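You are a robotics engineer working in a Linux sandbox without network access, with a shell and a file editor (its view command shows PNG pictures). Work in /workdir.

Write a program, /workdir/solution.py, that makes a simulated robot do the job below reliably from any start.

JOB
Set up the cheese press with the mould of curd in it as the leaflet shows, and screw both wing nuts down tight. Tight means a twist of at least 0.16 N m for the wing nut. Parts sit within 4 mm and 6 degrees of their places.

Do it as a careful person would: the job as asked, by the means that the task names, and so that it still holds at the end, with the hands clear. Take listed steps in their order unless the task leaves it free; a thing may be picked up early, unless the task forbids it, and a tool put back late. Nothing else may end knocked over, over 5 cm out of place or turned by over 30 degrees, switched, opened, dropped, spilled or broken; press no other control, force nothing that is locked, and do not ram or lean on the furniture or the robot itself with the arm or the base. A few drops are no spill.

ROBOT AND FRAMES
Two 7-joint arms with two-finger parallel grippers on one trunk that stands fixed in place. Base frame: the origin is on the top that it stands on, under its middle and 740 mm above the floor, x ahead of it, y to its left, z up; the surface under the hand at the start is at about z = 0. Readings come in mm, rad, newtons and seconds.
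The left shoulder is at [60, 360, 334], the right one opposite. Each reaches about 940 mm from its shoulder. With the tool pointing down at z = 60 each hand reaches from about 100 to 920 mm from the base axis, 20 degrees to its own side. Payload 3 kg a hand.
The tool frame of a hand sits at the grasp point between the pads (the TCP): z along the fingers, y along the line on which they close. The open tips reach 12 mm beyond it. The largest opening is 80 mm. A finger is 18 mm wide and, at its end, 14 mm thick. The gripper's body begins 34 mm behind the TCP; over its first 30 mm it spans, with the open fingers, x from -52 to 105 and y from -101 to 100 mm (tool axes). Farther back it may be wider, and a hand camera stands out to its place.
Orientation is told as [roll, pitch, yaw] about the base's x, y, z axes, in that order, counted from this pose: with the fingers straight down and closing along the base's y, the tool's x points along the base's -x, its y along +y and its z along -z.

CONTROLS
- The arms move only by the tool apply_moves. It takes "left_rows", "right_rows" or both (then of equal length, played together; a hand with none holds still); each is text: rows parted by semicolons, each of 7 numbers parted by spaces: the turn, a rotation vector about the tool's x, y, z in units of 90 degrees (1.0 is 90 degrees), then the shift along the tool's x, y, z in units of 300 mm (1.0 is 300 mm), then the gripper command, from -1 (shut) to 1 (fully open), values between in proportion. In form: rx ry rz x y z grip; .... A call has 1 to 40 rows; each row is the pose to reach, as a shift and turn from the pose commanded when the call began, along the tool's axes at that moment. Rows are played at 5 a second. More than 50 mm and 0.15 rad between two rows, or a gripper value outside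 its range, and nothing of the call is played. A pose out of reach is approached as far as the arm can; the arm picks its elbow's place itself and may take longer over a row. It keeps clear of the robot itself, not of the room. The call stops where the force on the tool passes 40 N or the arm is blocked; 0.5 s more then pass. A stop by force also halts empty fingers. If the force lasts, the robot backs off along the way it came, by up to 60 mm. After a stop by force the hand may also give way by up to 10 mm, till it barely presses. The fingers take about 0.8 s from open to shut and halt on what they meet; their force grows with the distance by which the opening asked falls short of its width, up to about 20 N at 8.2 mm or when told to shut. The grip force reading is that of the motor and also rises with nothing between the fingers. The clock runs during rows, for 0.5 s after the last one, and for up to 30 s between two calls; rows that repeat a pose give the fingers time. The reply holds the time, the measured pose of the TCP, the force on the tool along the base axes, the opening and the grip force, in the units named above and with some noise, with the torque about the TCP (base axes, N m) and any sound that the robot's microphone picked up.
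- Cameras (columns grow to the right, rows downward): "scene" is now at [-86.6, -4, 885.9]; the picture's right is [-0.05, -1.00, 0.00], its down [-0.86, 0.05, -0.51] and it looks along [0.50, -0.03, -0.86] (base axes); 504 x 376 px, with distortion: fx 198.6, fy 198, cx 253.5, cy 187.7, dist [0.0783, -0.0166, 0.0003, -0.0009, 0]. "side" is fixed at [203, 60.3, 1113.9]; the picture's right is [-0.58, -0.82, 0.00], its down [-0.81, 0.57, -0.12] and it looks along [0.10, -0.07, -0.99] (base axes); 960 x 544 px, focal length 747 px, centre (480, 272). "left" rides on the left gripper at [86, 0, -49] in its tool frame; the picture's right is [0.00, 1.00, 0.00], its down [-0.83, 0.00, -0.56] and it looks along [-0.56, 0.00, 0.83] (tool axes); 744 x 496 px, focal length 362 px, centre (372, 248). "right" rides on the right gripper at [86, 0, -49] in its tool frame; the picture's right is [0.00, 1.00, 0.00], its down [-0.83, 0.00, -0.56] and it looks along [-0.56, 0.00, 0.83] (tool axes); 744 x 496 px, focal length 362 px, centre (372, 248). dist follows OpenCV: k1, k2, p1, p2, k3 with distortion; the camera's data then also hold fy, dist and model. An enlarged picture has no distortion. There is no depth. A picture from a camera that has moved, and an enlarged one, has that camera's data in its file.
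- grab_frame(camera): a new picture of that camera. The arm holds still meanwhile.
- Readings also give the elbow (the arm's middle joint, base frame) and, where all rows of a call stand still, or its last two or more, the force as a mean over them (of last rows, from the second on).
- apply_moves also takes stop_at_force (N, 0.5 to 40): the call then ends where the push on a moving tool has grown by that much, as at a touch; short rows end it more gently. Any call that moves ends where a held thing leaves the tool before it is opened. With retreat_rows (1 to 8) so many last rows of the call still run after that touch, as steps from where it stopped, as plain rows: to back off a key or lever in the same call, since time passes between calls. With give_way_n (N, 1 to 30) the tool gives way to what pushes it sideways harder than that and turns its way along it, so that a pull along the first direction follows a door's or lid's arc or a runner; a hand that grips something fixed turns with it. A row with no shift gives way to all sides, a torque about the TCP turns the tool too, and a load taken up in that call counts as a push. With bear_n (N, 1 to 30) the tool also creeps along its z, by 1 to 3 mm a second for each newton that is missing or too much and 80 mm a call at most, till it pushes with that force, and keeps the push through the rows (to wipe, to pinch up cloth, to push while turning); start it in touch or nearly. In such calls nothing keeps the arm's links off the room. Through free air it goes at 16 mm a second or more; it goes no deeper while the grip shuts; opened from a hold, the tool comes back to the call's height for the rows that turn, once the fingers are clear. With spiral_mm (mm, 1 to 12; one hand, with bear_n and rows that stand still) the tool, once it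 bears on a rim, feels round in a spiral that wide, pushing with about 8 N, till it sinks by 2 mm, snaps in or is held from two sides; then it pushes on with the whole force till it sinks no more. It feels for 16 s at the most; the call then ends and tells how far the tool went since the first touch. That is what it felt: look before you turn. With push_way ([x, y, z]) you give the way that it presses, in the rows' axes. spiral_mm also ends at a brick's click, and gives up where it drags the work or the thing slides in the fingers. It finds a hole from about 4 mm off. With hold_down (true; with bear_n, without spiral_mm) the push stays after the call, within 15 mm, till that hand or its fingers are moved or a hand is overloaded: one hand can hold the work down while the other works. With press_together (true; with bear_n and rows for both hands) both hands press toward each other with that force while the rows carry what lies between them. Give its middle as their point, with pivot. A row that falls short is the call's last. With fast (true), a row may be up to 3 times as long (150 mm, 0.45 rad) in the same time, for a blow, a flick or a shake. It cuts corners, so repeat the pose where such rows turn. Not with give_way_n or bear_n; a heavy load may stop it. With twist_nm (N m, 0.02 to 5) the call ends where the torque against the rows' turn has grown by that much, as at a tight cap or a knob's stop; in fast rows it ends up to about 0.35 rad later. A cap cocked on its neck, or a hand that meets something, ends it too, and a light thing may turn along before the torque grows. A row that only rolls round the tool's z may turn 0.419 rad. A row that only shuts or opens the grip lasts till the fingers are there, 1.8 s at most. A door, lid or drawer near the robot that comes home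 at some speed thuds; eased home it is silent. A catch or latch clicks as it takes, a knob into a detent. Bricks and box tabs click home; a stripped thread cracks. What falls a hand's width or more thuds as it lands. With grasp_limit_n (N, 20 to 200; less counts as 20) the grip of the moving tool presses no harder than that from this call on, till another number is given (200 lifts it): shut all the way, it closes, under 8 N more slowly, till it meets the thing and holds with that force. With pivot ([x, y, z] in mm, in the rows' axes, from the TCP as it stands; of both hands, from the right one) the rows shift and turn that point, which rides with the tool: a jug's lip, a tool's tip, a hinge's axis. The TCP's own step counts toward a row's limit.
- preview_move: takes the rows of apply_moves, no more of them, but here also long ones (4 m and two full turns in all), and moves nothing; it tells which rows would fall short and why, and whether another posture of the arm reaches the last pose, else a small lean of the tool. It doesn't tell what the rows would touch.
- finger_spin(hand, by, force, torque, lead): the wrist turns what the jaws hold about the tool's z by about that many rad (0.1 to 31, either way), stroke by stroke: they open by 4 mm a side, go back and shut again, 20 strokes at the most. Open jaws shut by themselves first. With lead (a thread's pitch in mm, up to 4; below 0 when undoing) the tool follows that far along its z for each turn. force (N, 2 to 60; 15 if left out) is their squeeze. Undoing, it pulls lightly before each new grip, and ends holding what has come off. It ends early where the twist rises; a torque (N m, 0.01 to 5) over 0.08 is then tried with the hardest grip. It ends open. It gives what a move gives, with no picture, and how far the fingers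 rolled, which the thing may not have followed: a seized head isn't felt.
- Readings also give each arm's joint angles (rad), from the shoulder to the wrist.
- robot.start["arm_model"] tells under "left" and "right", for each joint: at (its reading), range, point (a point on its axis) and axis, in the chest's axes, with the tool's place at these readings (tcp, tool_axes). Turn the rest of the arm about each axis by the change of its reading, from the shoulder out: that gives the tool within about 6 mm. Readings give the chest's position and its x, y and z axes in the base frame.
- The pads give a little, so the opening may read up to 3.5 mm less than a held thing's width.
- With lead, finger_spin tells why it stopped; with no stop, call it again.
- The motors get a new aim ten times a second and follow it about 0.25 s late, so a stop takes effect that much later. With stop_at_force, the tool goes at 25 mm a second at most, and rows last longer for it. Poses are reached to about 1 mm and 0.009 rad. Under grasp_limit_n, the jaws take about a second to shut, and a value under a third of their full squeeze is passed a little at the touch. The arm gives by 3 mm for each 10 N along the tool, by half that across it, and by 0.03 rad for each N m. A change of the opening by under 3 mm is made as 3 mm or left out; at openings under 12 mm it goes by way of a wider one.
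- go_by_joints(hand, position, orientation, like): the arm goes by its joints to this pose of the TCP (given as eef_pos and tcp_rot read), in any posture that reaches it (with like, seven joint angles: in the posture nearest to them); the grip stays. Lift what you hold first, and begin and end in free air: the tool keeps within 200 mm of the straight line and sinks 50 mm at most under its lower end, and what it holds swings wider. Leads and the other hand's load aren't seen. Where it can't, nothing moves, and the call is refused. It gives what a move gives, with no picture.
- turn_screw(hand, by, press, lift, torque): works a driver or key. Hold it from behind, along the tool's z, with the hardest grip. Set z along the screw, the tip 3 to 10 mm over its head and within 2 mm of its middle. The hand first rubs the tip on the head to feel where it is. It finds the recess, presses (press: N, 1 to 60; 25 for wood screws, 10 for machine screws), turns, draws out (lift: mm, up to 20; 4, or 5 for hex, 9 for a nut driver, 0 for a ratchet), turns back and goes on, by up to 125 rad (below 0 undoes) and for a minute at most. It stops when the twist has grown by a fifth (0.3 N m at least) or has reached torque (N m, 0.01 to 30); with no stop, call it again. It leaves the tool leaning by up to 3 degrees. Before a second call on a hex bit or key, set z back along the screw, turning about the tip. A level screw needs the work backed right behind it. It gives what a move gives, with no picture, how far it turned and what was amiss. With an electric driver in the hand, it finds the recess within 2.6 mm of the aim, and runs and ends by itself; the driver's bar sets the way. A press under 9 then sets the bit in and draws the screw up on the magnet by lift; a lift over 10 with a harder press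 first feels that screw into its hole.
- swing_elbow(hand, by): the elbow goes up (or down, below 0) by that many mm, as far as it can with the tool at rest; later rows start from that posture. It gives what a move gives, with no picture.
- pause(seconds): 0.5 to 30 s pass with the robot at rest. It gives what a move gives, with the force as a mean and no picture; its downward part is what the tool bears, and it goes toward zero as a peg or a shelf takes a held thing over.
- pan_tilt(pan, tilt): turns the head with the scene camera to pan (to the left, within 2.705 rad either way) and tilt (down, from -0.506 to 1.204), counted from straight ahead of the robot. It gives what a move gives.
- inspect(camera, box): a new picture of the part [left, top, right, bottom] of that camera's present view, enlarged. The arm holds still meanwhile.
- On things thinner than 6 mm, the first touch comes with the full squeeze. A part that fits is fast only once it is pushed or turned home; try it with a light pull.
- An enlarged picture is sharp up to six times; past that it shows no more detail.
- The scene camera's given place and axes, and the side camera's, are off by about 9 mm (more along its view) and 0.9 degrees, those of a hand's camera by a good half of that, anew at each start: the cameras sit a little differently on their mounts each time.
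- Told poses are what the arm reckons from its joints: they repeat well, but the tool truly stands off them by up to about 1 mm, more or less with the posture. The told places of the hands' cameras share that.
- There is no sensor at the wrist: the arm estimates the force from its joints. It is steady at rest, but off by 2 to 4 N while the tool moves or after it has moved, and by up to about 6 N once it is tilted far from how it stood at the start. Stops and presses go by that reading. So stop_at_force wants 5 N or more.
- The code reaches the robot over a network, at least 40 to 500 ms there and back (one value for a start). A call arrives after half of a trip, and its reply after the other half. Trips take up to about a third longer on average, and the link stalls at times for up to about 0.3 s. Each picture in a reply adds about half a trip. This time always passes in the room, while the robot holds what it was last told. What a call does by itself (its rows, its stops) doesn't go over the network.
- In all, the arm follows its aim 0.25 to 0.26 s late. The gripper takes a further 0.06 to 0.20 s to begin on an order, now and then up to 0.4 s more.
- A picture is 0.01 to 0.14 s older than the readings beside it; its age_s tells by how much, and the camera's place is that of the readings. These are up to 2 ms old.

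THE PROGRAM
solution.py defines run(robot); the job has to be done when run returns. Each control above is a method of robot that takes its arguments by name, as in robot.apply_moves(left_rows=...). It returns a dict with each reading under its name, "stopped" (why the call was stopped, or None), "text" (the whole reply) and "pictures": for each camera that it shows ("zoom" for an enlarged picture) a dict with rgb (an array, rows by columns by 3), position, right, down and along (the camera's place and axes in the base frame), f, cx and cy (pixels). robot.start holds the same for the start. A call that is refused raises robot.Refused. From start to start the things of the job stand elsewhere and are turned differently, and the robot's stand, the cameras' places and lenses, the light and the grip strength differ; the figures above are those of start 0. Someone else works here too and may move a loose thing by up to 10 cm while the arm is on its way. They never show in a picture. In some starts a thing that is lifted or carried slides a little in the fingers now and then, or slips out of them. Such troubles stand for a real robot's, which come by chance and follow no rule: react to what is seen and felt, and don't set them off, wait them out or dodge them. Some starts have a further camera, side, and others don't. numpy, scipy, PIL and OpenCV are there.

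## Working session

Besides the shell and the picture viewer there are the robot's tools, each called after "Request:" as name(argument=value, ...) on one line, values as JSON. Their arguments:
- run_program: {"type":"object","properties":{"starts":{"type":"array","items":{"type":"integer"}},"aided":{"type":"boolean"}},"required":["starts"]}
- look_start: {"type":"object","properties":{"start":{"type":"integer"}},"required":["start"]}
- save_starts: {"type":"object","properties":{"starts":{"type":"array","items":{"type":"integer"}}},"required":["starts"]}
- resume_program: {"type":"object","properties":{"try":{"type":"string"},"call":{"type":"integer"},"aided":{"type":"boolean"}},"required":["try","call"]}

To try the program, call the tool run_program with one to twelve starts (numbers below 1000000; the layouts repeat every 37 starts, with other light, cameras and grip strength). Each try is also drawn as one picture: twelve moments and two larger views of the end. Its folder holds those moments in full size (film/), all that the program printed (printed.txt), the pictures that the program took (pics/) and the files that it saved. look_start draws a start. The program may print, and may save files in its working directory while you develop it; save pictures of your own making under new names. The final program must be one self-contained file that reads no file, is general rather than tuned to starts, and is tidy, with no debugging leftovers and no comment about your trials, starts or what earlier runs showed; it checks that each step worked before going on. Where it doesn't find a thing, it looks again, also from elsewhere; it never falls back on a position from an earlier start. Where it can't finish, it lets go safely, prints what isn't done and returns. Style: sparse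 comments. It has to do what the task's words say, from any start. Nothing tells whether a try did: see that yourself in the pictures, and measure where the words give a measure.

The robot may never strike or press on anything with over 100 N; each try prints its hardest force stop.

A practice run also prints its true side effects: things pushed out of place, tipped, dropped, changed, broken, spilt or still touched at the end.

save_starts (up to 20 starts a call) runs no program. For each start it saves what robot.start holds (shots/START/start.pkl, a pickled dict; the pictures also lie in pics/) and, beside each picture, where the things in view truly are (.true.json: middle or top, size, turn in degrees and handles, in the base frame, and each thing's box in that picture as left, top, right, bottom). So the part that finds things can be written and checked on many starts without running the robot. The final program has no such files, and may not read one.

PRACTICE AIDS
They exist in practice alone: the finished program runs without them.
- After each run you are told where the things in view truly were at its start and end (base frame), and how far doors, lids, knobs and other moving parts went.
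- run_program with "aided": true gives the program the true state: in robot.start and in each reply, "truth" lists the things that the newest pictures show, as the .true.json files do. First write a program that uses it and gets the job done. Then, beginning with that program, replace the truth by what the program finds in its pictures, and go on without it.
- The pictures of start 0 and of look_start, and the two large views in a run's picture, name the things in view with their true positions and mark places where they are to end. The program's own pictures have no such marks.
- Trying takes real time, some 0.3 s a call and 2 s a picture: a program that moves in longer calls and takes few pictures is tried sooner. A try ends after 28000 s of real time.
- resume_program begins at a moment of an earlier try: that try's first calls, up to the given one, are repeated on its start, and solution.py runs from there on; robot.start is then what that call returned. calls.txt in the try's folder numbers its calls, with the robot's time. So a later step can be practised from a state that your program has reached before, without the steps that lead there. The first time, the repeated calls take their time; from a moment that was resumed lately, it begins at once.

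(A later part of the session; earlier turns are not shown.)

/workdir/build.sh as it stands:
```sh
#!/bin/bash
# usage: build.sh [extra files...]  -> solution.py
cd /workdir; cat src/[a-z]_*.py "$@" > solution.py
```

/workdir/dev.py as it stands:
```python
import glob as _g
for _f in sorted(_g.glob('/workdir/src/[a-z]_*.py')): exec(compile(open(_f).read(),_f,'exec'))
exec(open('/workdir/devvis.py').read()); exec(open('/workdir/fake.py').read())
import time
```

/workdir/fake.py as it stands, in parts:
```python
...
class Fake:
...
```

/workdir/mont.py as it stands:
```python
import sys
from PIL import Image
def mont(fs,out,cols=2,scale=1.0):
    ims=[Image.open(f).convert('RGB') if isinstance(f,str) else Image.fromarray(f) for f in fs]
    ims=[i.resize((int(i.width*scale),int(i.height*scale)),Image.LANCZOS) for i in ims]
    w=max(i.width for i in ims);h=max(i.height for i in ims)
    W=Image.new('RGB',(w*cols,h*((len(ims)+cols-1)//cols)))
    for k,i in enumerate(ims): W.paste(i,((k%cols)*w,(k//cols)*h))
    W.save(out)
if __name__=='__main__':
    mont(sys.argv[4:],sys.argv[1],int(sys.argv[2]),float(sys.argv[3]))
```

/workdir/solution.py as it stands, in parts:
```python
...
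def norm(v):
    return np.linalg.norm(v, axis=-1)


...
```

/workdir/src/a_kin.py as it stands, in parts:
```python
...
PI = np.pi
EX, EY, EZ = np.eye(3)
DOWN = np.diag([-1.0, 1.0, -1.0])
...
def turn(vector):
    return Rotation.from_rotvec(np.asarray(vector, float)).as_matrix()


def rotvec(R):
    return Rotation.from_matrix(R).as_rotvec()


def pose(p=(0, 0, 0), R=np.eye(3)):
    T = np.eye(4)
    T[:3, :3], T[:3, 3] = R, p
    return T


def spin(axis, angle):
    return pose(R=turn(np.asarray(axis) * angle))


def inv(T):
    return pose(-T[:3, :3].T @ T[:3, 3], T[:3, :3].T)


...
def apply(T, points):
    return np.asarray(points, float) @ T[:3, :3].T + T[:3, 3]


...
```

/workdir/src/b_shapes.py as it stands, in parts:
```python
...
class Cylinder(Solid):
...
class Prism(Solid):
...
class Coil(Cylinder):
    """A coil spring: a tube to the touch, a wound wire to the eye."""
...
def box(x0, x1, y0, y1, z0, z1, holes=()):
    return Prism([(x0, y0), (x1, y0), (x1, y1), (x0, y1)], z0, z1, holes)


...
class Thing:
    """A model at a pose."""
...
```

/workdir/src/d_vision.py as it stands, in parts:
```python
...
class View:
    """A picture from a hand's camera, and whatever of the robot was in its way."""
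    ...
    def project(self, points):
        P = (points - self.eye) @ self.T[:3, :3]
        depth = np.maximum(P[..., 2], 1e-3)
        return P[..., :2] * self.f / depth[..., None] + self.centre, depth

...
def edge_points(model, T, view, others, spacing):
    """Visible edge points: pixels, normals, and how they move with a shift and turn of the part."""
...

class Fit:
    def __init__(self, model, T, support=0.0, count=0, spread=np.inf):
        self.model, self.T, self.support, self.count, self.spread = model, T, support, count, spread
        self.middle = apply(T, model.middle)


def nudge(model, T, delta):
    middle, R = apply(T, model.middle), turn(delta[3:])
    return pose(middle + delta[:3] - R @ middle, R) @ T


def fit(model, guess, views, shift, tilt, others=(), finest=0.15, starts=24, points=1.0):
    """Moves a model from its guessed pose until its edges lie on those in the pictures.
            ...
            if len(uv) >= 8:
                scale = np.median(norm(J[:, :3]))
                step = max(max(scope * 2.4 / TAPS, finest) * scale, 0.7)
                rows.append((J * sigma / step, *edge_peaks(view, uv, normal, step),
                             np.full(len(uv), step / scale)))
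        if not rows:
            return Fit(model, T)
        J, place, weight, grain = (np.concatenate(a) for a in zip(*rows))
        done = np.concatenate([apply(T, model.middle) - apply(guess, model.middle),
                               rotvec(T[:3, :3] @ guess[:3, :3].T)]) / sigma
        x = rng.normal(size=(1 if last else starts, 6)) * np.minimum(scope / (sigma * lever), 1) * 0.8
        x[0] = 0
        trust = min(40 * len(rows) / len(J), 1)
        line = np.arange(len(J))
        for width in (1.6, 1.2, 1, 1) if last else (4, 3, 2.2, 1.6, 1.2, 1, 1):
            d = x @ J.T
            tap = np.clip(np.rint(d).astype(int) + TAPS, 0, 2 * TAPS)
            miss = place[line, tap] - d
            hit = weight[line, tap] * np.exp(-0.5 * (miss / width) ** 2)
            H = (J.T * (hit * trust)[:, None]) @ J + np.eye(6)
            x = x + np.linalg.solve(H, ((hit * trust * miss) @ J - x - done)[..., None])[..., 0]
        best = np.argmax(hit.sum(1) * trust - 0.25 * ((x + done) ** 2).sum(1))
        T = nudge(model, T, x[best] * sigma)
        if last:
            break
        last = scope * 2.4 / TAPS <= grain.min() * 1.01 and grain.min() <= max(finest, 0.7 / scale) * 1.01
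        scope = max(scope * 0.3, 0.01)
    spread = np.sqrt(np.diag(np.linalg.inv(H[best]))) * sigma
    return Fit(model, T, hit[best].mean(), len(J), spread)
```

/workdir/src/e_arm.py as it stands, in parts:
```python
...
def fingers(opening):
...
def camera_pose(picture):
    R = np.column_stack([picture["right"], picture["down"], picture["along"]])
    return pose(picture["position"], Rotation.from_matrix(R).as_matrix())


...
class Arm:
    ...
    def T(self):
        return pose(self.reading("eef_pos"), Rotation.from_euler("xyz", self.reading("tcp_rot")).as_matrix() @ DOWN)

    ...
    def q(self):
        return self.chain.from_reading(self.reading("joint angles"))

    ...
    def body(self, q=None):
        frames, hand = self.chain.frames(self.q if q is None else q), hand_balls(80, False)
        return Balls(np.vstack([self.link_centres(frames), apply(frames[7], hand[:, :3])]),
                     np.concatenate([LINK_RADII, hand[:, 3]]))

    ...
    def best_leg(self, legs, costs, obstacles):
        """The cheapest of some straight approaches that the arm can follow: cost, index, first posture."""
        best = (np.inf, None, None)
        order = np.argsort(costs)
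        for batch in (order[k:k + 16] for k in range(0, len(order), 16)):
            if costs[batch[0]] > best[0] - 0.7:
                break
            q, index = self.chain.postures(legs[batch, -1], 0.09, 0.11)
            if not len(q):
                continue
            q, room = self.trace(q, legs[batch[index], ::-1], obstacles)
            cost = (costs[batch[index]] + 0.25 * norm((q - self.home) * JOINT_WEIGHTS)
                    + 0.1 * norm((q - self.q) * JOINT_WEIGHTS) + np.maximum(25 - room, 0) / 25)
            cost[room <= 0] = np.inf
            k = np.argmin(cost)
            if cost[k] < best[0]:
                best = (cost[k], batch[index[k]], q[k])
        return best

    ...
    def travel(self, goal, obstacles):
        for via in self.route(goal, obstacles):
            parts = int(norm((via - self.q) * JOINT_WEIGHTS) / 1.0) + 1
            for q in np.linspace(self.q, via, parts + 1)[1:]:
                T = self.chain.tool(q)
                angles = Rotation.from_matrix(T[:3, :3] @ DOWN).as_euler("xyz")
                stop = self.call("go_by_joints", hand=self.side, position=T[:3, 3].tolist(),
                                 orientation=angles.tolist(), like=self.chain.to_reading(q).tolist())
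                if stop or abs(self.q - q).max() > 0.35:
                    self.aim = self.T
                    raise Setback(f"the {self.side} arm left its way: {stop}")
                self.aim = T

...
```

Request:
run_program(starts=[39,43,47,63], aided=true)

```text
start 39: the program ran to its end; ended at 44 s after 28 calls; force stops 0; side effects: none; picture: runs/014_start39/film.png
truly, at the start (base frame, mm): cheese press frame middle [313.0, 67.0, 135.0], turned -5.0 degrees; whey dish middle [305.0, 325.0, 24.0], turned -90.0 degrees; drain plate middle [462.0, 325.0, 23.0], turned -90.0 degrees; mould of curd middle [472.0, -225.0, 55.0], turned -90.0 degrees; round follower middle [184.0, -147.0, 20.0], turned 74.0 degrees; pusher block middle [359.0, -265.0, 40.0], turned -28.0 degrees; wooden press bar middle [380.0, 208.0, 31.0], turned 0.0 degrees; metal top bar middle [380.0, -128.0, 26.0], turned 0.0 degrees; thick washer middle [260.0, -320.0, 24.0], turned -90.0 degrees; thick washer middle [366.0, -320.0, 24.0], turned -90.0 degrees; pressure spring middle [286.0, 455.0, 28.0], turned 77.0 degrees; thick washer middle [313.0, -320.0, 24.0], turned -90.0 degrees; thick washer middle [419.0, -320.0, 24.0], turned -90.0 degrees; pressure spring middle [325.0, 430.0, 28.0], turned -90.0 degrees; wing nut middle [427.0, 470.0, 11.0], turned -81.0 degrees; wing nut middle [500.0, 475.0, 12.0], turned -16.0 degrees
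truly, at the end (base frame, mm): cheese press frame middle [313.0, 67.0, 135.0], turned -5.0 degrees; whey dish middle [305.0, 325.0, 24.0], turned -90.0 degrees; drain plate middle [462.0, 325.0, 23.0], turned -90.0 degrees; mould of curd middle [472.0, -225.0, 55.0], turned -90.0 degrees; round follower middle [184.0, -147.0, 20.0], turned 74.0 degrees; pusher block middle [359.0, -265.0, 40.0], turned -28.0 degrees; wooden press bar middle [380.0, 208.0, 31.0], turned 0.0 degrees; metal top bar middle [380.0, -128.0, 26.0], turned 0.0 degrees; thick washer middle [260.0, -320.0, 24.0], turned -90.0 degrees; thick washer middle [366.0, -320.0, 24.0], turned -90.0 degrees; pressure spring middle [286.0, 455.0, 28.0], turned 77.0 degrees; thick washer middle [313.0, -320.0, 24.0], turned -90.0 degrees; thick washer middle [419.0, -320.0, 24.0], turned -90.0 degrees; pressure spring middle [325.0, 430.0, 28.0], turned -90.0 degrees; wing nut middle [427.0, 470.0, 11.0], turned -81.0 degrees; wing nut middle [500.0, 475.0, 12.0], turned -16.0 degrees
left from [-0.23 -0.07 -0.57 -2.07  0.09  1.4   0.06] to [ 0.18  0.03 -0.91 -2.01  0.3   1.3   0.46] dq [-0.38 -0.01  0.38  0.   -0.01  0.    0.01] None 
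right from [ 0.08 -0.25  0.73 -2.13  0.2   1.49  0.25] to [ 0.56  0.02  0.16 -2.01 -0.29  1.31 -0.48] dq [-0.1  0.   0.1  0.   0.  -0.   0. ] None 
10 16

start 43: the program ran to its end; ended at 31 s after 28 calls; force stops 0; side effects: none; picture: runs/014_start43/film.png
truly, at the start (base frame, mm): cheese press frame middle [318.0, 140.0, 135.0], turned -90.0 degrees; whey dish middle [194.0, 556.0, 20.0], turned -165.0 degrees; drain plate middle [462.0, 425.0, 23.0], turned -90.0 degrees; mould of curd middle [532.0, -131.0, 55.0], turned -150.0 degrees; round follower middle [179.0, -58.0, 14.0], turned 130.0 degrees; pusher block middle [566.0, -254.0, 20.0], turned -89.0 degrees; wooden press bar middle [380.0, 308.0, 31.0], turned 0.0 degrees; metal top bar middle [380.0, -28.0, 26.0], turned 0.0 degrees; thick washer middle [260.0, -220.0, 24.0], turned -90.0 degrees; thick washer middle [366.0, -220.0, 24.0], turned -90.0 degrees; pressure spring middle [193.0, 282.0, 10.0], turned -91.0 degrees; thick washer middle [313.0, -220.0, 24.0], turned -90.0 degrees; thick washer middle [419.0, -220.0, 24.0], turned -90.0 degrees; pressure spring middle [309.0, 587.0, 10.0], turned -1.0 degrees; wing nut middle [435.0, 549.0, 22.0], turned -67.0 degrees; wing nut middle [517.0, 551.0, 22.0], turned -100.0 degrees
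truly, at the end (base frame, mm): cheese press frame middle [318.0, 140.0, 135.0], turned -90.0 degrees; whey dish middle [194.0, 556.0, 20.0], turned -165.0 degrees; drain plate middle [462.0, 425.0, 23.0], turned -90.0 degrees; mould of curd middle [532.0, -131.0, 55.0], turned -150.0 degrees; round follower middle [179.0, -58.0, 14.0], turned 130.0 degrees; pusher block middle [566.0, -254.0, 20.0], turned -89.0 degrees; wooden press bar middle [380.0, 308.0, 31.0], turned 0.0 degrees; metal top bar middle [380.0, -28.0, 26.0], turned 0.0 degrees; thick washer middle [260.0, -220.0, 24.0], turned -90.0 degrees; thick washer middle [366.0, -220.0, 24.0], turned -90.0 degrees; pressure spring middle [193.0, 282.0, 10.0], turned -91.0 degrees; thick washer middle [313.0, -220.0, 24.0], turned -90.0 degrees; thick washer middle [419.0, -220.0, 24.0], turned -90.0 degrees; pressure spring middle [309.0, 587.0, 10.0], turned -1.0 degrees; wing nut middle [435.0, 549.0, 22.0], turned -67.0 degrees; wing nut middle [517.0, 551.0, 22.0], turned -100.0 degrees
left from [-0.14 -0.23 -0.68 -2.13 -0.19  1.49 -0.26] to [ 0.17  0.03 -0.9  -2.01  0.3   1.3   0.46] dq [-0.14 -0.    0.14  0.   -0.   -0.    0.  ] None 
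right from [ 0.37 -0.12  0.39 -2.07 -0.03  1.39 -0.12] to [ 0.73  0.02 -0.01 -2.02 -0.28  1.31 -0.48] dq [-0.38 -0.    0.37 -0.   -0.   -0.   -0.  ] None 
10 16

start 47: the program ran to its end; ended at 34 s after 27 calls; force stops 0; side effects: none; picture: runs/014_start47/film.png
truly, at the start (base frame, mm): cheese press frame middle [318.0, -60.0, 135.0], turned -90.0 degrees; whey dish middle [184.0, 231.0, 19.0], turned 165.0 degrees; drain plate middle [462.0, 225.0, 23.0], turned -90.0 degrees; mould of curd middle [553.0, -343.0, 52.0], turned -96.0 degrees; round follower middle [285.0, -320.0, 26.0], turned -90.0 degrees; pusher block middle [488.0, -457.0, 40.0], turned 86.0 degrees; wooden press bar middle [380.0, 108.0, 31.0], turned 0.0 degrees; metal top bar middle [380.0, -228.0, 26.0], turned 0.0 degrees; thick washer middle [260.0, -420.0, 24.0], turned -90.0 degrees; thick washer middle [366.0, -420.0, 24.0], turned -90.0 degrees; pressure spring middle [197.0, 43.0, 16.0], turned -28.0 degrees; thick washer middle [313.0, -420.0, 24.0], turned -90.0 degrees; thick washer middle [419.0, -420.0, 24.0], turned -90.0 degrees; pressure spring middle [325.0, 330.0, 28.0], turned -90.0 degrees; wing nut middle [413.0, 348.0, 22.0], turned 20.0 degrees; wing nut middle [495.0, 372.0, 11.0], turned -161.0 degrees
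truly, at the end (base frame, mm): cheese press frame middle [318.0, -60.0, 135.0], turned -90.0 degrees; whey dish middle [184.0, 231.0, 19.0], turned 165.0 degrees; drain plate middle [462.0, 225.0, 23.0], turned -90.0 degrees; mould of curd middle [553.0, -343.0, 52.0], turned -96.0 degrees; round follower middle [285.0, -320.0, 26.0], turned -90.0 degrees; pusher block middle [488.0, -457.0, 40.0], turned 86.0 degrees; wooden press bar middle [380.0, 108.0, 31.0], turned 0.0 degrees; metal top bar middle [380.0, -228.0, 26.0], turned 0.0 degrees; thick washer middle [260.0, -420.0, 24.0], turned -90.0 degrees; thick washer middle [366.0, -420.0, 24.0], turned -90.0 degrees; pressure spring middle [197.0, 43.0, 16.0], turned -28.0 degrees; thick washer middle [313.0, -420.0, 24.0], turned -90.0 degrees; thick washer middle [419.0, -420.0, 24.0], turned -90.0 degrees; pressure spring middle [325.0, 330.0, 28.0], turned -90.0 degrees; wing nut middle [413.0, 348.0, 22.0], turned 20.0 degrees; wing nut middle [495.0, 372.0, 11.0], turned -161.0 degrees
left from [-0.13 -0.24 -0.69 -2.13 -0.19  1.49 -0.26] to [ 0.12  0.03 -0.85 -2.01  0.3   1.31  0.46] dq [-0.12 -0.01  0.12 -0.   -0.    0.    0.  ] None 
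right from [ 0.35 -0.13  0.42 -2.08 -0.03  1.4  -0.12] to [ 0.68  0.02  0.04 -2.02 -0.28  1.31 -0.48] dq [-0.35 -0.    0.35 -0.    0.   -0.    0.  ] None 
10 16

start 63: the program ran to its end; ended at 38 s after 28 calls; force stops 0; side effects: none; picture: runs/014_start63/film.png
truly, at the start (base frame, mm): cheese press frame middle [262.0, -29.0, 135.0], turned -90.0 degrees; whey dish middle [248.0, 256.0, 24.0], turned -90.0 degrees; drain plate middle [405.0, 256.0, 23.0], turned -90.0 degrees; mould of curd middle [460.0, -297.0, 55.0], turned -157.0 degrees; round follower middle [230.0, -289.0, 26.0], turned -90.0 degrees; pusher block middle [354.0, -259.0, 40.0], turned 12.0 degrees; wooden press bar middle [323.0, 139.0, 31.0], turned 0.0 degrees; metal top bar middle [325.0, -197.0, 26.0], turned 0.0 degrees; thick washer middle [206.0, -390.0, 24.0], turned -90.0 degrees; thick washer middle [312.0, -389.0, 24.0], turned -90.0 degrees; pressure spring middle [143.0, 428.0, 16.0], turned -88.0 degrees; thick washer middle [259.0, -389.0, 24.0], turned -90.0 degrees; thick washer middle [365.0, -389.0, 24.0], turned -90.0 degrees; pressure spring middle [281.0, 372.0, 28.0], turned 149.0 degrees; wing nut middle [337.0, 366.0, 22.0], turned 15.0 degrees; wing nut middle [432.0, 359.0, 24.0], turned -90.0 degrees
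truly, at the end (base frame, mm): cheese press frame middle [262.0, -29.0, 135.0], turned -90.0 degrees; whey dish middle [248.0, 256.0, 24.0], turned -90.0 degrees; drain plate middle [405.0, 256.0, 23.0], turned -90.0 degrees; mould of curd middle [460.0, -297.0, 55.0], turned -157.0 degrees; round follower middle [230.0, -289.0, 26.0], turned -90.0 degrees; pusher block middle [354.0, -259.0, 40.0], turned 12.0 degrees; wooden press bar middle [323.0, 139.0, 31.0], turned 0.0 degrees; metal top bar middle [325.0, -197.0, 26.0], turned 0.0 degrees; thick washer middle [206.0, -390.0, 24.0], turned -90.0 degrees; thick washer middle [312.0, -389.0, 24.0], turned -90.0 degrees; pressure spring middle [143.0, 428.0, 16.0], turned -88.0 degrees; thick washer middle [259.0, -389.0, 24.0], turned -90.0 degrees; thick washer middle [365.0, -389.0, 24.0], turned -90.0 degrees; pressure spring middle [281.0, 372.0, 28.0], turned 149.0 degrees; wing nut middle [337.0, 366.0, 22.0], turned 15.0 degrees; wing nut middle [432.0, 359.0, 24.0], turned -90.0 degrees
left from [-0.14 -0.24 -0.68 -2.13 -0.19  1.49 -0.26] to [ 0.13  0.03 -0.86 -2.01  0.3   1.3   0.46] dq [-0.12 -0.01  0.13 -0.   -0.01  0.    0.  ] None 
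right from [ 0.41 -0.12  0.35 -2.07 -0.04  1.39 -0.12] to [ 0.83  0.02 -0.11 -2.02 -0.28  1.31 -0.48] dq [-0.43 -0.    0.44 -0.   -0.    0.    0.01] None 
10 16
```

```bash
cd /workdir && python - <<'E'
s=open('src/e_arm.py').read()
s=s.replace("if stop or abs(self.q - q).max() > 0.35:","if stop or norm(self.body().centres - self.body(q).centres).max() > 70:")
s=s.replace("+ np.maximum(25 - room, 0) / 25)","+ np.maximum(25 - room, 0) / 25\n                    + 3 * np.maximum(0.15 - abs(q[:, 1]), 0))")
open('src/e_arm.py','w').write(s)
E
mkdir -p surveys; for d in runs/01[34]_start*; do [ -f $d/survey.pkl ] && cp $d/survey.pkl surveys/${d##*start}.pkl; done; ls surveys
python - <<'E'
import pickle
from mont import mont
d=pickle.load(open('surveys/47.pkl','rb'))
mont([v[1]['rgb'] for v in d['views']],'v/a.png',3,0.85)
E
```

```text
37.pkl
38.pkl
39.pkl
41.pkl
43.pkl
47.pkl
49.pkl
50.pkl
63.pkl
71.pkl
```

View /workdir/v/a.png

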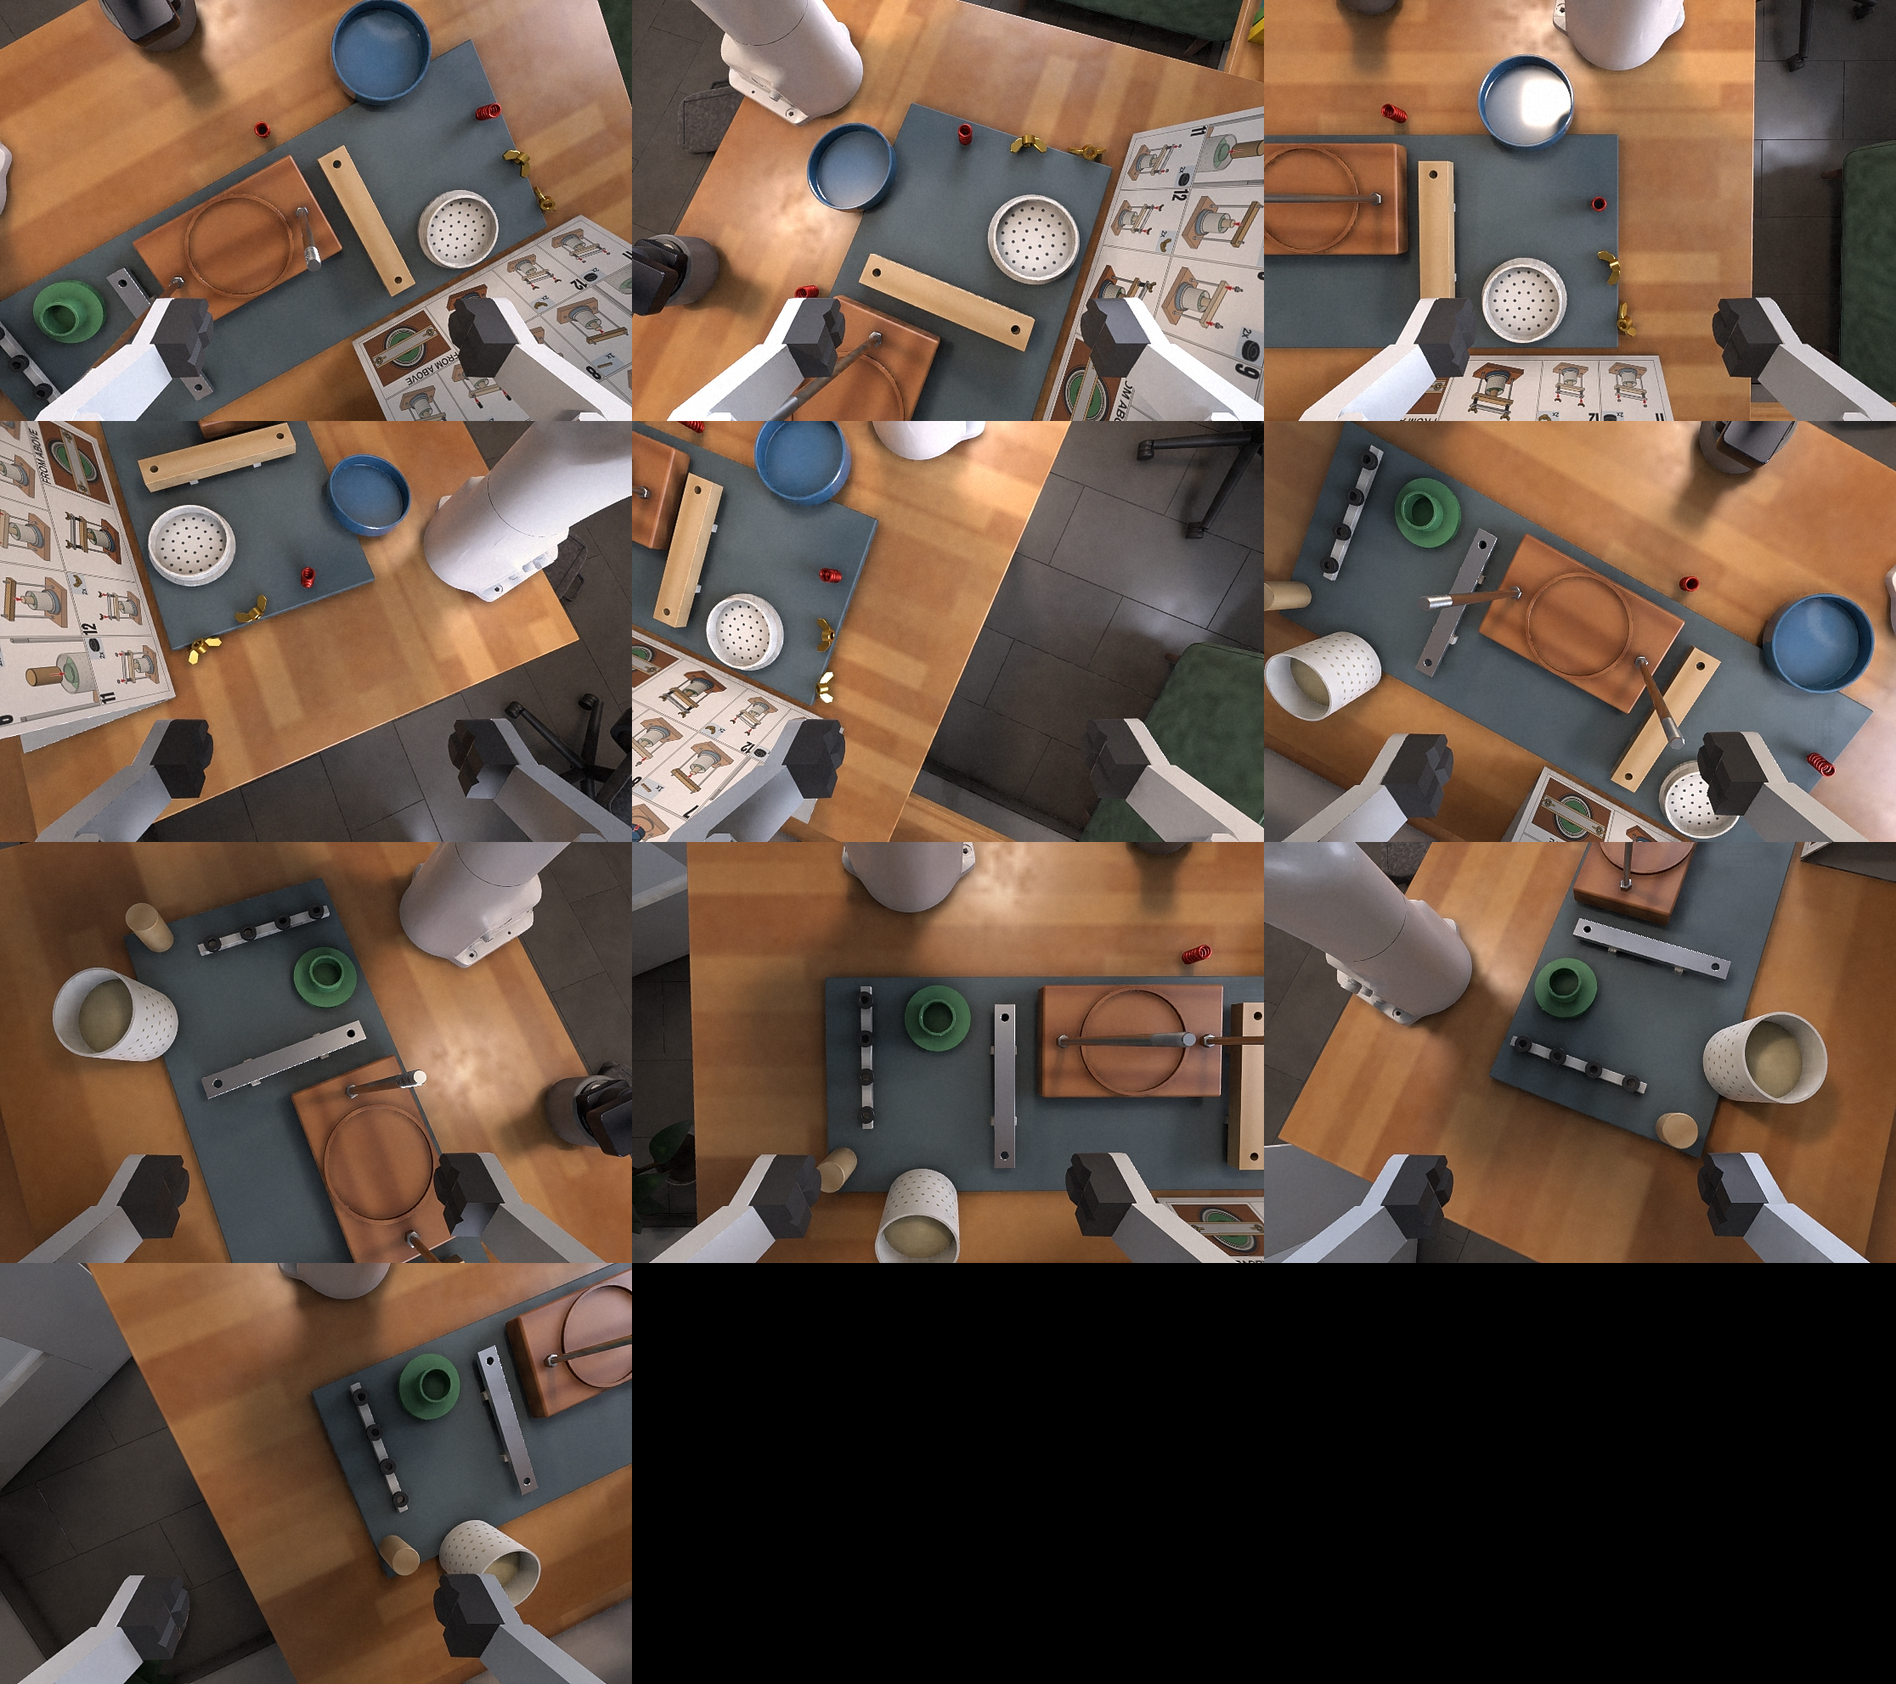

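```bash
cd /workdir && cat > src/c_parts.py <<'E'


# ------------------------------------------------------------------- parts

PAD = 9
UPRIGHT, ON_SIDE = np.eye(3), turn(EX * PI / 2)


class Grasp:
    """A tool pose on a part, the opening at which the pads meet it, and the opening to come with."""

    def __init__(self, T, width, ajar, cost):
        self.T, self.width, self.ajar, self.cost = T, width, ajar, cost
        self.inside = ajar < width


def grasps(at, width, ajar, pitches=(0,), backs=(0,), cost=0.0, frame=np.eye(4)):
    """Grasps that close along y with the pads' middle at a point, pitched (degrees) and drawn back (mm)."""
    return [Grasp(frame @ pose(at, turn(EY * np.radians(pitch)) @ DOWN) @ pose((0, 0, -3 - back)), width, ajar,
                  cost + max(pitch / 50, -pitch / 35) + back / 15)
            for pitch in pitches for back in backs]


def tube(radius, bore, z0, z1, bevel):
    return [Cylinder(radius, z0 + bevel, z1 - bevel, bore), Cylinder(radius - bevel, z0, z1, bore and bore + bevel)]


class Part(Model):
    """A kind of loose part: its shape, how it may lie, and how it may be held."""

    def __init__(self, name, solids, holds=(), turns=24, flips=False, rests=(UPRIGHT,), stays_level=False):
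        super().__init__(solids)
        self.name, self.rests, self.stays_level = name, rests, stays_level
        self.holds = sorted(holds, key=lambda grasp: grasp.cost)
        self.round = turns > 2
        self.turns = np.array([spin(EZ, 2 * PI * k / turns) for k in range(turns)])
        self.flip = pose((0, 0, self.height), turn(EX * PI)) if flips else None
        self.alike = np.vstack([self.turns, self.flip @ self.turns]) if flips else self.turns
        half = (self.high - self.low) / 2
        count = 1 if half[0] < 3 * half[1] else 7
        centres = self.middle + np.outer(np.linspace(-1, 1, count), EX) * (half[0] - half[0] / count)
        radius = cdist(self.corners, centres).min(1).max()
        self.cover = np.column_stack([centres, np.full(count, radius)])


ROD_AT, ROD_TOP, ROD_RADIUS, BASE_TOP = 95, 245, 5, 24
LEANS = (0, 15, -15, 30, -25, 40, 48)

MAT = Part("mat", [box(-152.5, 152.5, -410, 410, 0, 12)], turns=2)
FRAME = Part("frame", [box(-120, 120, -75, 75, 0, BASE_TOP), Cylinder(71.7, BASE_TOP, 30, 67.2)]
             + [Cylinder(ROD_RADIUS, BASE_TOP, ROD_TOP, at=(x, 0)) for x in (-ROD_AT, ROD_AT)], turns=2)
DISH = Part("whey dish", [Cylinder(66, 0, 24, 63), Cylinder(63.1, 0, 3)],
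            [g for y in (-64.5, 64.5) for g in grasps((0, y, 18.5), 3, 20, LEANS, (0, 4))], stays_level=True)
DRAIN = Part("drain plate", [Cylinder(60.5, 0, 6), Cylinder(54.5, 6, 22, 50.8)],
             grasps((0, 0, 17.5), 73.6, 58), stays_level=True)
MOULD = Part("mould", [Cylinder(50, 0, 85, 46.8), Cylinder(46.9, 0, 61)],
             grasps((0, 0, 77), 65.6, 48), stays_level=True)
FOLLOWER = Part("follower", [Cylinder(46, 0, 8), Cylinder(24.4, 8, 28, 20.8)],
                grasps((0, 0, 20), 48.4, 68, LEANS, (0, 4)))
PUSHER = Part("pusher", [Cylinder(20, 0, 55)], grasps((0, 0, 42), 40, 60, LEANS), flips=True, rests=(UPRIGHT, ON_SIDE))
BAR_HOLES = [(x, 0, 6) for x in (-ROD_AT, ROD_AT)]
WOODEN_BAR = Part("wooden bar", [box(-113, 113, -20, 20, 0, 18, BAR_HOLES)], turns=2, flips=True)
METAL_BAR = Part("metal bar", [box(-113, 113, -14, 14, 0, 8, BAR_HOLES)], turns=2, flips=True)
WASHER = Part("washer", [Cylinder(12, 0, 7, 5.6)], flips=True)
SPRING = Part("spring", [Coil(8, 1.5, 32, 6)], flips=True, rests=(UPRIGHT, ON_SIDE))
WING = [(9, 2.5), (14, 2.5), (25, 13), (25, 21), (20.5, 24), (9, 11)]
NUT = Part("wing nut", [Cylinder(9.5, 0, 11, 5.3)]
           + [Prism(WING, -2.25, 2.25, frame=spin(EZ, angle) @ spin(EX, PI / 2)) for angle in (0, PI)],
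           turns=2, rests=(UPRIGHT, ON_SIDE))
E
python - <<'E'
s=open('/workdir/src/d_vision.py').read()
s=s.replace('''class Fit:
    def __init__(self, model, T, support=0.0, count=0, spread=np.inf):
        self.model, self.T, self.support, self.count, self.spread = model, T, support, count, spread
        self.middle = apply(T, model.middle)
''','''class Fit(Thing):
    """A thing as found: the share of its edges that the pictures show, and how firmly they fix its pose."""

    def __init__(self, model, T, support=0.0, count=0, firmness=np.zeros((6, 6))):
        super().__init__(model, T)
        self.support, self.count, self.firmness = support, count, firmness
''').replace('''    spread = np.sqrt(np.diag(np.linalg.inv(H[best]))) * sigma
    return Fit(model, T, hit[best].mean(), len(J), spread)
''','''    return Fit(model, T, hit[best].mean(), len(J), (H[best] - np.eye(6)) / np.outer(sigma, sigma))


def offset(model, T, new):
    return np.concatenate([apply(new, model.middle) - apply(T, model.middle), rotvec(new[:3, :3] @ T[:3, :3].T)])


def calibrate(mounts, views, things, doubt):
    """Corrects the cameras' mounts so that all pictures agree on where the things are.

    views holds a list of pictures for each mount. The first thing lies flat on the table.
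    """
    size = 6 * (len(mounts) + len(things))
    seen = []
    for m, group in enumerate(views):
        for view, (k, thing) in itertools.product(group, enumerate(things)):
            found = fit(thing.model, thing.T, [view], doubt, doubt / 400, things[:k] + things[k + 1:], finest=0.4)
            if found.support > 0.35 and found.count > 30:
                R, A = view.T[:3, :3], np.zeros((6, size))
                A[:3, 6 * m:6 * m + 3] = A[3:, 6 * m + 3:6 * m + 6] = -R
                A[:3, 6 * m + 3:6 * m + 6] = np.cross(thing.middle - view.eye, R, axis=0)
                A[:, 6 * (len(mounts) + k):][:, :6] = np.eye(6)
                slack = np.diag([0.4] * 3 + [0.002] * 3) ** 2
                firmness = np.linalg.solve(np.eye(6) + found.firmness @ slack, found.firmness)
                seen.append((A, firmness, offset(thing.model, thing.T, found.T)))
    prior = np.array([6, 6, 6, 0.015, 0.015, 0.015] * len(mounts)
                     + [30, 30, 0.1, 1e-4, 1e-4, 0.1] + [30, 30, 30, 0.2, 0.2, 0.2] * (len(things) - 1)) ** -2.0
    x = np.zeros(size)
    for tolerance in (1e4, 300, 30, 8, 8, 8):
        H, g = np.diag(prior), np.zeros(size)
        for A, firmness, d in seen:
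            weight = 1 / (1 + (d - A @ x) @ firmness @ (d - A @ x) / tolerance)
            H, g = H + weight * A.T @ firmness @ A, g + weight * A.T @ firmness @ d
        x = np.linalg.solve(H, g)
    x = x.reshape(-1, 6)
    return ([mount @ pose(d[:3], turn(d[3:])) for mount, d in zip(mounts, x)],
            [Thing(thing.model, nudge(thing.model, thing.T, d)) for thing, d in zip(things, x[len(mounts):])])
''').replace('''        done = np.concatenate([apply(T, model.middle) - apply(guess, model.middle),
                               rotvec(T[:3, :3] @ guess[:3, :3].T)]) / sigma
''','''        done = offset(model, guess, T) / sigma
''')
open('/workdir/src/d_vision.py','w').write(s)
E
cat > devvis.py <<'E'
import json,glob,os,pickle,sys
from PIL import Image
from mont import mont
np.set_printoptions(suppress=True,linewidth=170,precision=3)
def loadv(f,fix=np.eye(4)):
    c=json.load(open(f[:-4]+'.json')); c['rgb']=np.array(Image.open(f).convert('RGB')); return View(c,camera_pose(c),fix)
def draw(view,items,k=1,others=(),crop=0,sp=None):
    im=cv2.resize(view.rgb,None,fx=k,fy=k,interpolation=cv2.INTER_CUBIC); allp=[]
    for t in items:
        uv,n,J=edge_points(t.model,t.T,view,[o for o in others if o is not t],sp or (0.35*t.model.reach**.62+.3)/1.5); allp.append(uv)
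        for p in uv: cv2.circle(im,tuple((((p+.5)*k-.5)*16).astype(int)),12,(255,0,255),-1,cv2.LINE_AA,4)
    if crop:
        c=view.project(items[0].middle)[0]*k; im=cv2.getRectSubPix(im,(crop,crop),tuple(map(float,np.rint(c)+.5)))
    return im
KIND={'cheese press frame':FRAME,'whey dish':DISH,'drain plate':DRAIN,'mould of curd':MOULD,'round follower':FOLLOWER,'pusher block':PUSHER,'wooden press bar':WOODEN_BAR,'metal top bar':METAL_BAR,'thick washer':WASHER,'pressure spring':SPRING,'wing nut':NUT}
def true_mat(truth):
    w=[t for t in truth if 'wooden' in t['name']][0]['centre']; m=[t for t in truth if 'metal' in t['name']][0]['centre']
    a=np.arctan2(-(w[0]-m[0]),w[1]-m[1]); return pose(((w[0]+m[0])/2,(w[1]+m[1])/2,0),turn(EZ*a))@pose((2,5,0))
def true_thing(t,mat=None):
    m=KIND[t['name']]; R=turn(EZ*np.radians(t['yaw'])); tl=np.radians(t['tilt'])
    if m in(PUSHER,SPRING) and t['tilt']>60: R=R@turn(EY*PI/2)
    elif m is NUT and t['tilt']>60: R=R@ON_SIDE
    elif t['tilt']>3 and mat is not None:
        R=turn(mat[:3,1]*tl*np.sign(t['centre'][0]-mat[0,3]))@R
    return Thing(m,pose(np.array(t['centre'])-R@m.middle,R))
def survey(n,cal=True):
    d=pickle.load(open(f'/workdir/surveys/{n}.pkl','rb')); mounts=[[v[3] for v in d['views'] if v[0]==s][0] for s in('left','right')]
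    if cal and os.path.exists(f'/workdir/surveys/{n}.npy'): mounts=list(np.load(f'/workdir/surveys/{n}.npy'))
    mk=lambda mounts:[[View(v[1],v[2],m,[Thing(fingers(80),v[2])]) for v in d['views'] if v[0]==s] for s,m in zip(('left','right'),mounts)]
    return d,mounts,mk
SURVEYS=sorted(int(os.path.basename(f)[:-4]) for f in glob.glob('/workdir/surveys/*.pkl'))
E
cat > /tmp/t.py <<'E'
exec(open('dev.py').read())
for n in SURVEYS:
    t0=time.time(); d,m0,mk=survey(n,False); M=true_mat(d['truth']); mounts=m0
    true=[Thing(MAT,M)]+[true_thing(t,M) for t in d['truth'] if KIND[t['name']] in(FRAME,DRAIN,WOODEN_BAR,METAL_BAR,DISH,FOLLOWER,MOULD)]; things=true
    for doubt in (8,2):
        mounts,things=calibrate(mounts,mk(mounts),things,doubt)
    np.save(f'surveys/{n}.npy',mounts)
    print(n,[((inv(a)@b)[:3,3].round(1),np.degrees(rotvec((inv(a)@b)[:3,:3])).round(2)) for a,b in zip(m0,mounts)],round(time.time()-t0,1))
    print('   ',[(a.model.name[:4],(a.middle-b.middle).round(1).tolist()) for a,b in zip(things,true)])
    if n==47: V=sum(mk(mounts),[]); mont([draw(V[i],things,1.3,things) for i in(0,3,5,6)],'v/a.png',2)
E
python /tmp/t.py | sed 's/array//g'
```

```text
37 [(([-1. , -0.9, 17.4]), ([0.54, 0.08, 0.15])), (([-0.3, -0.9,  0.5]), ([ 0.31, -0.19,  0.21]))] 1.2
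    [('mat', [-3.1, -12.2, 0.1]), ('fram', [-0.4, 0.7, 2.2]), ('whey', [0.2, 1.0, -4.5]), ('drai', [-0.2, 0.5, -1.5]), ('moul', [-0.8, 0.5, -2.1]), ('foll', [-0.1, 0.7, -0.5]), ('wood', [-0.1, 0.4, -2.4]), ('meta', [-0.6, 0.5, -1.2])]
38 [(([-2.8,  2.3, -4.7]), ([ 0.02, -0.06,  0.1 ])), (([ 6.2, -2.5, -3.7]), ([ 0.19, -0.38,  0.38]))] 1.1
    [('mat', [-1.5, -12.8, 0.1]), ('fram', [1.0, 0.6, 1.9]), ('whey', [1.3, 0.9, -4.8]), ('drai', [0.6, 0.5, -1.7]), ('moul', [1.2, 0.6, -1.9]), ('foll', [2.0, 0.5, -0.3]), ('wood', [1.0, 0.6, -2.1]), ('meta', [1.4, 0.5, -1.6])]
39 [(([ 2.4, -5.2, -0.1]), ([-0.07, -0.05,  0.45])), (([-5.3, -6.1,  5.5]), ([-0.05, -0.12, -0.28]))] 1.1
    [('mat', [-3.0, -12.9, 0.1]), ('fram', [-0.1, -0.1, 2.3]), ('whey', [0.4, -0.1, -4.6]), ('drai', [-0.4, -0.6, -1.6]), ('moul', [-0.1, 0.4, -2.2]), ('foll', [0.7, 0.2, 0.5]), ('wood', [-0.2, -0.3, -1.8]), ('meta', [-0.2, -0.1, -1.0])]
41 [(([-5.4, -2.2, 10.3]), ([ 0.18, -0.47, -0.14])), (([-0.5, -0.9,  9.3]), ([ 0.43, -0.02,  0.07]))] 1.1
    [('mat', [-2.3, -14.8, 0.1]), ('fram', [0.1, -1.3, 2.5]), ('whey', [1.0, -0.4, -4.4]), ('drai', [0.7, -0.4, -1.7]), ('moul', [1.3, -0.9, -1.8]), ('foll', [1.5, -1.4, -0.5]), ('wood', [0.4, -1.2, -2.2]), ('meta', [0.5, -1.8, -1.4])]
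43 [(([ 0.9,  2.6, -4.8]), ([ 0.08,  0.21, -0.35])), (([-3.8,  2.7,  6.4]), ([-0.18,  0.04,  0.38]))] 1.0
    [('mat', [-2.5, -14.6, 0.1]), ('fram', [0.5, -1.0, 1.7]), ('whey', [0.3, -0.5, -4.4]), ('drai', [0.4, -1.1, -2.3]), ('moul', [0.4, -1.0, -2.1]), ('foll', [0.9, -0.9, -0.9]), ('wood', [0.6, -1.1, -2.4]), ('meta', [0.3, -0.6, -2.5])]
47 [(([-4.6,  4.6, -0.1]), ([-0.09, -0.19,  0.15])), (([1. , 0.9, 3.3]), ([-0.16,  0.27,  0.19]))] 1.1
    [('mat', [-3.5, 2.2, 0.1]), ('fram', [-0.2, -1.2, 1.6]), ('whey', [-0.4, -1.0, -3.7]), ('drai', [-0.4, -1.2, -3.1]), ('moul', [0.1, -1.8, -2.6]), ('foll', [-0.4, -1.6, -0.8]), ('wood', [-0.3, -1.4, -2.8]), ('meta', [-0.6, -1.6, -2.2])]
49 [(([ 5.2, -2.1,  9.9]), ([-0.59,  0.09, -0.25])), (([ 0.6, -2.6,  3.8]), ([-0.04,  0.31, -0.3 ]))] 1.1
    [('mat', [-2.8, 3.6, 0.1]), ('fram', [-0.6, 0.6, 2.0]), ('whey', [-0.4, 0.5, -4.2]), ('drai', [-0.5, 0.6, -1.5]), ('moul', [-1.0, 0.7, -1.9]), ('foll', [0.1, 0.9, -0.6]), ('wood', [-0.3, 0.6, -2.1]), ('meta', [-0.4, 0.3, -1.6])]
50 [(([-0.4,  1.3, -1.7]), ([ 0.15, -0.06,  0.07])), (([-2.3, -5.7, -9.7]), ([-0.4 , -0.29,  0.59]))] 1.1
    [('mat', [-2.6, 3.6, 0.1]), ('fram', [0.6, 0.4, 2.2]), ('whey', [0.3, -0.1, -3.2]), ('drai', [-0.1, 0.4, -2.2]), ('moul', [0.3, 0.5, -2.4]), ('foll', [1.0, 0.1, 0.2]), ('wood', [0.3, 0.0, -2.6]), ('meta', [0.8, 0.4, -2.3])]
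63 [(([-1.3,  1.5, -2.4]), ([ 0.1 , -0.16, -0.16])), (([-0.4, -3.3,  4.5]), ([-0.19, -0.22,  0.61]))] 1.1
    [('mat', [-2.8, -0.6, 0.1]), ('fram', [-1.0, -1.4, 2.3]), ('whey', [-0.8, -0.9, -4.3]), ('drai', [-0.8, -0.6, -1.4]), ('moul', [-0.5, -1.4, -1.4]), ('foll', [0.1, -1.7, -1.4]), ('wood', [-0.3, -0.8, -1.7]), ('meta', [-0.6, -1.1, -1.7])]
71 [(([-0.5,  0.5,  4.2]), ([-0.14,  0.17,  0.02])), (([ 0.9, -1.5,  0.1]), ([ 0.06, -0.06, -0.23]))] 1.2
    [('mat', [-3.1, 3.4, 0.1]), ('fram', [-0.4, 0.6, 1.8]), ('whey', [0.1, 0.2, -4.7]), ('drai', [-0.3, 0.0, -2.3]), ('moul', [-1.1, 0.7, -2.0]), ('foll', [-0.2, 0.8, -1.0]), ('wood', [-0.3, 0.2, -2.1]), ('meta', [-0.4, 0.8, -1.8])]
```

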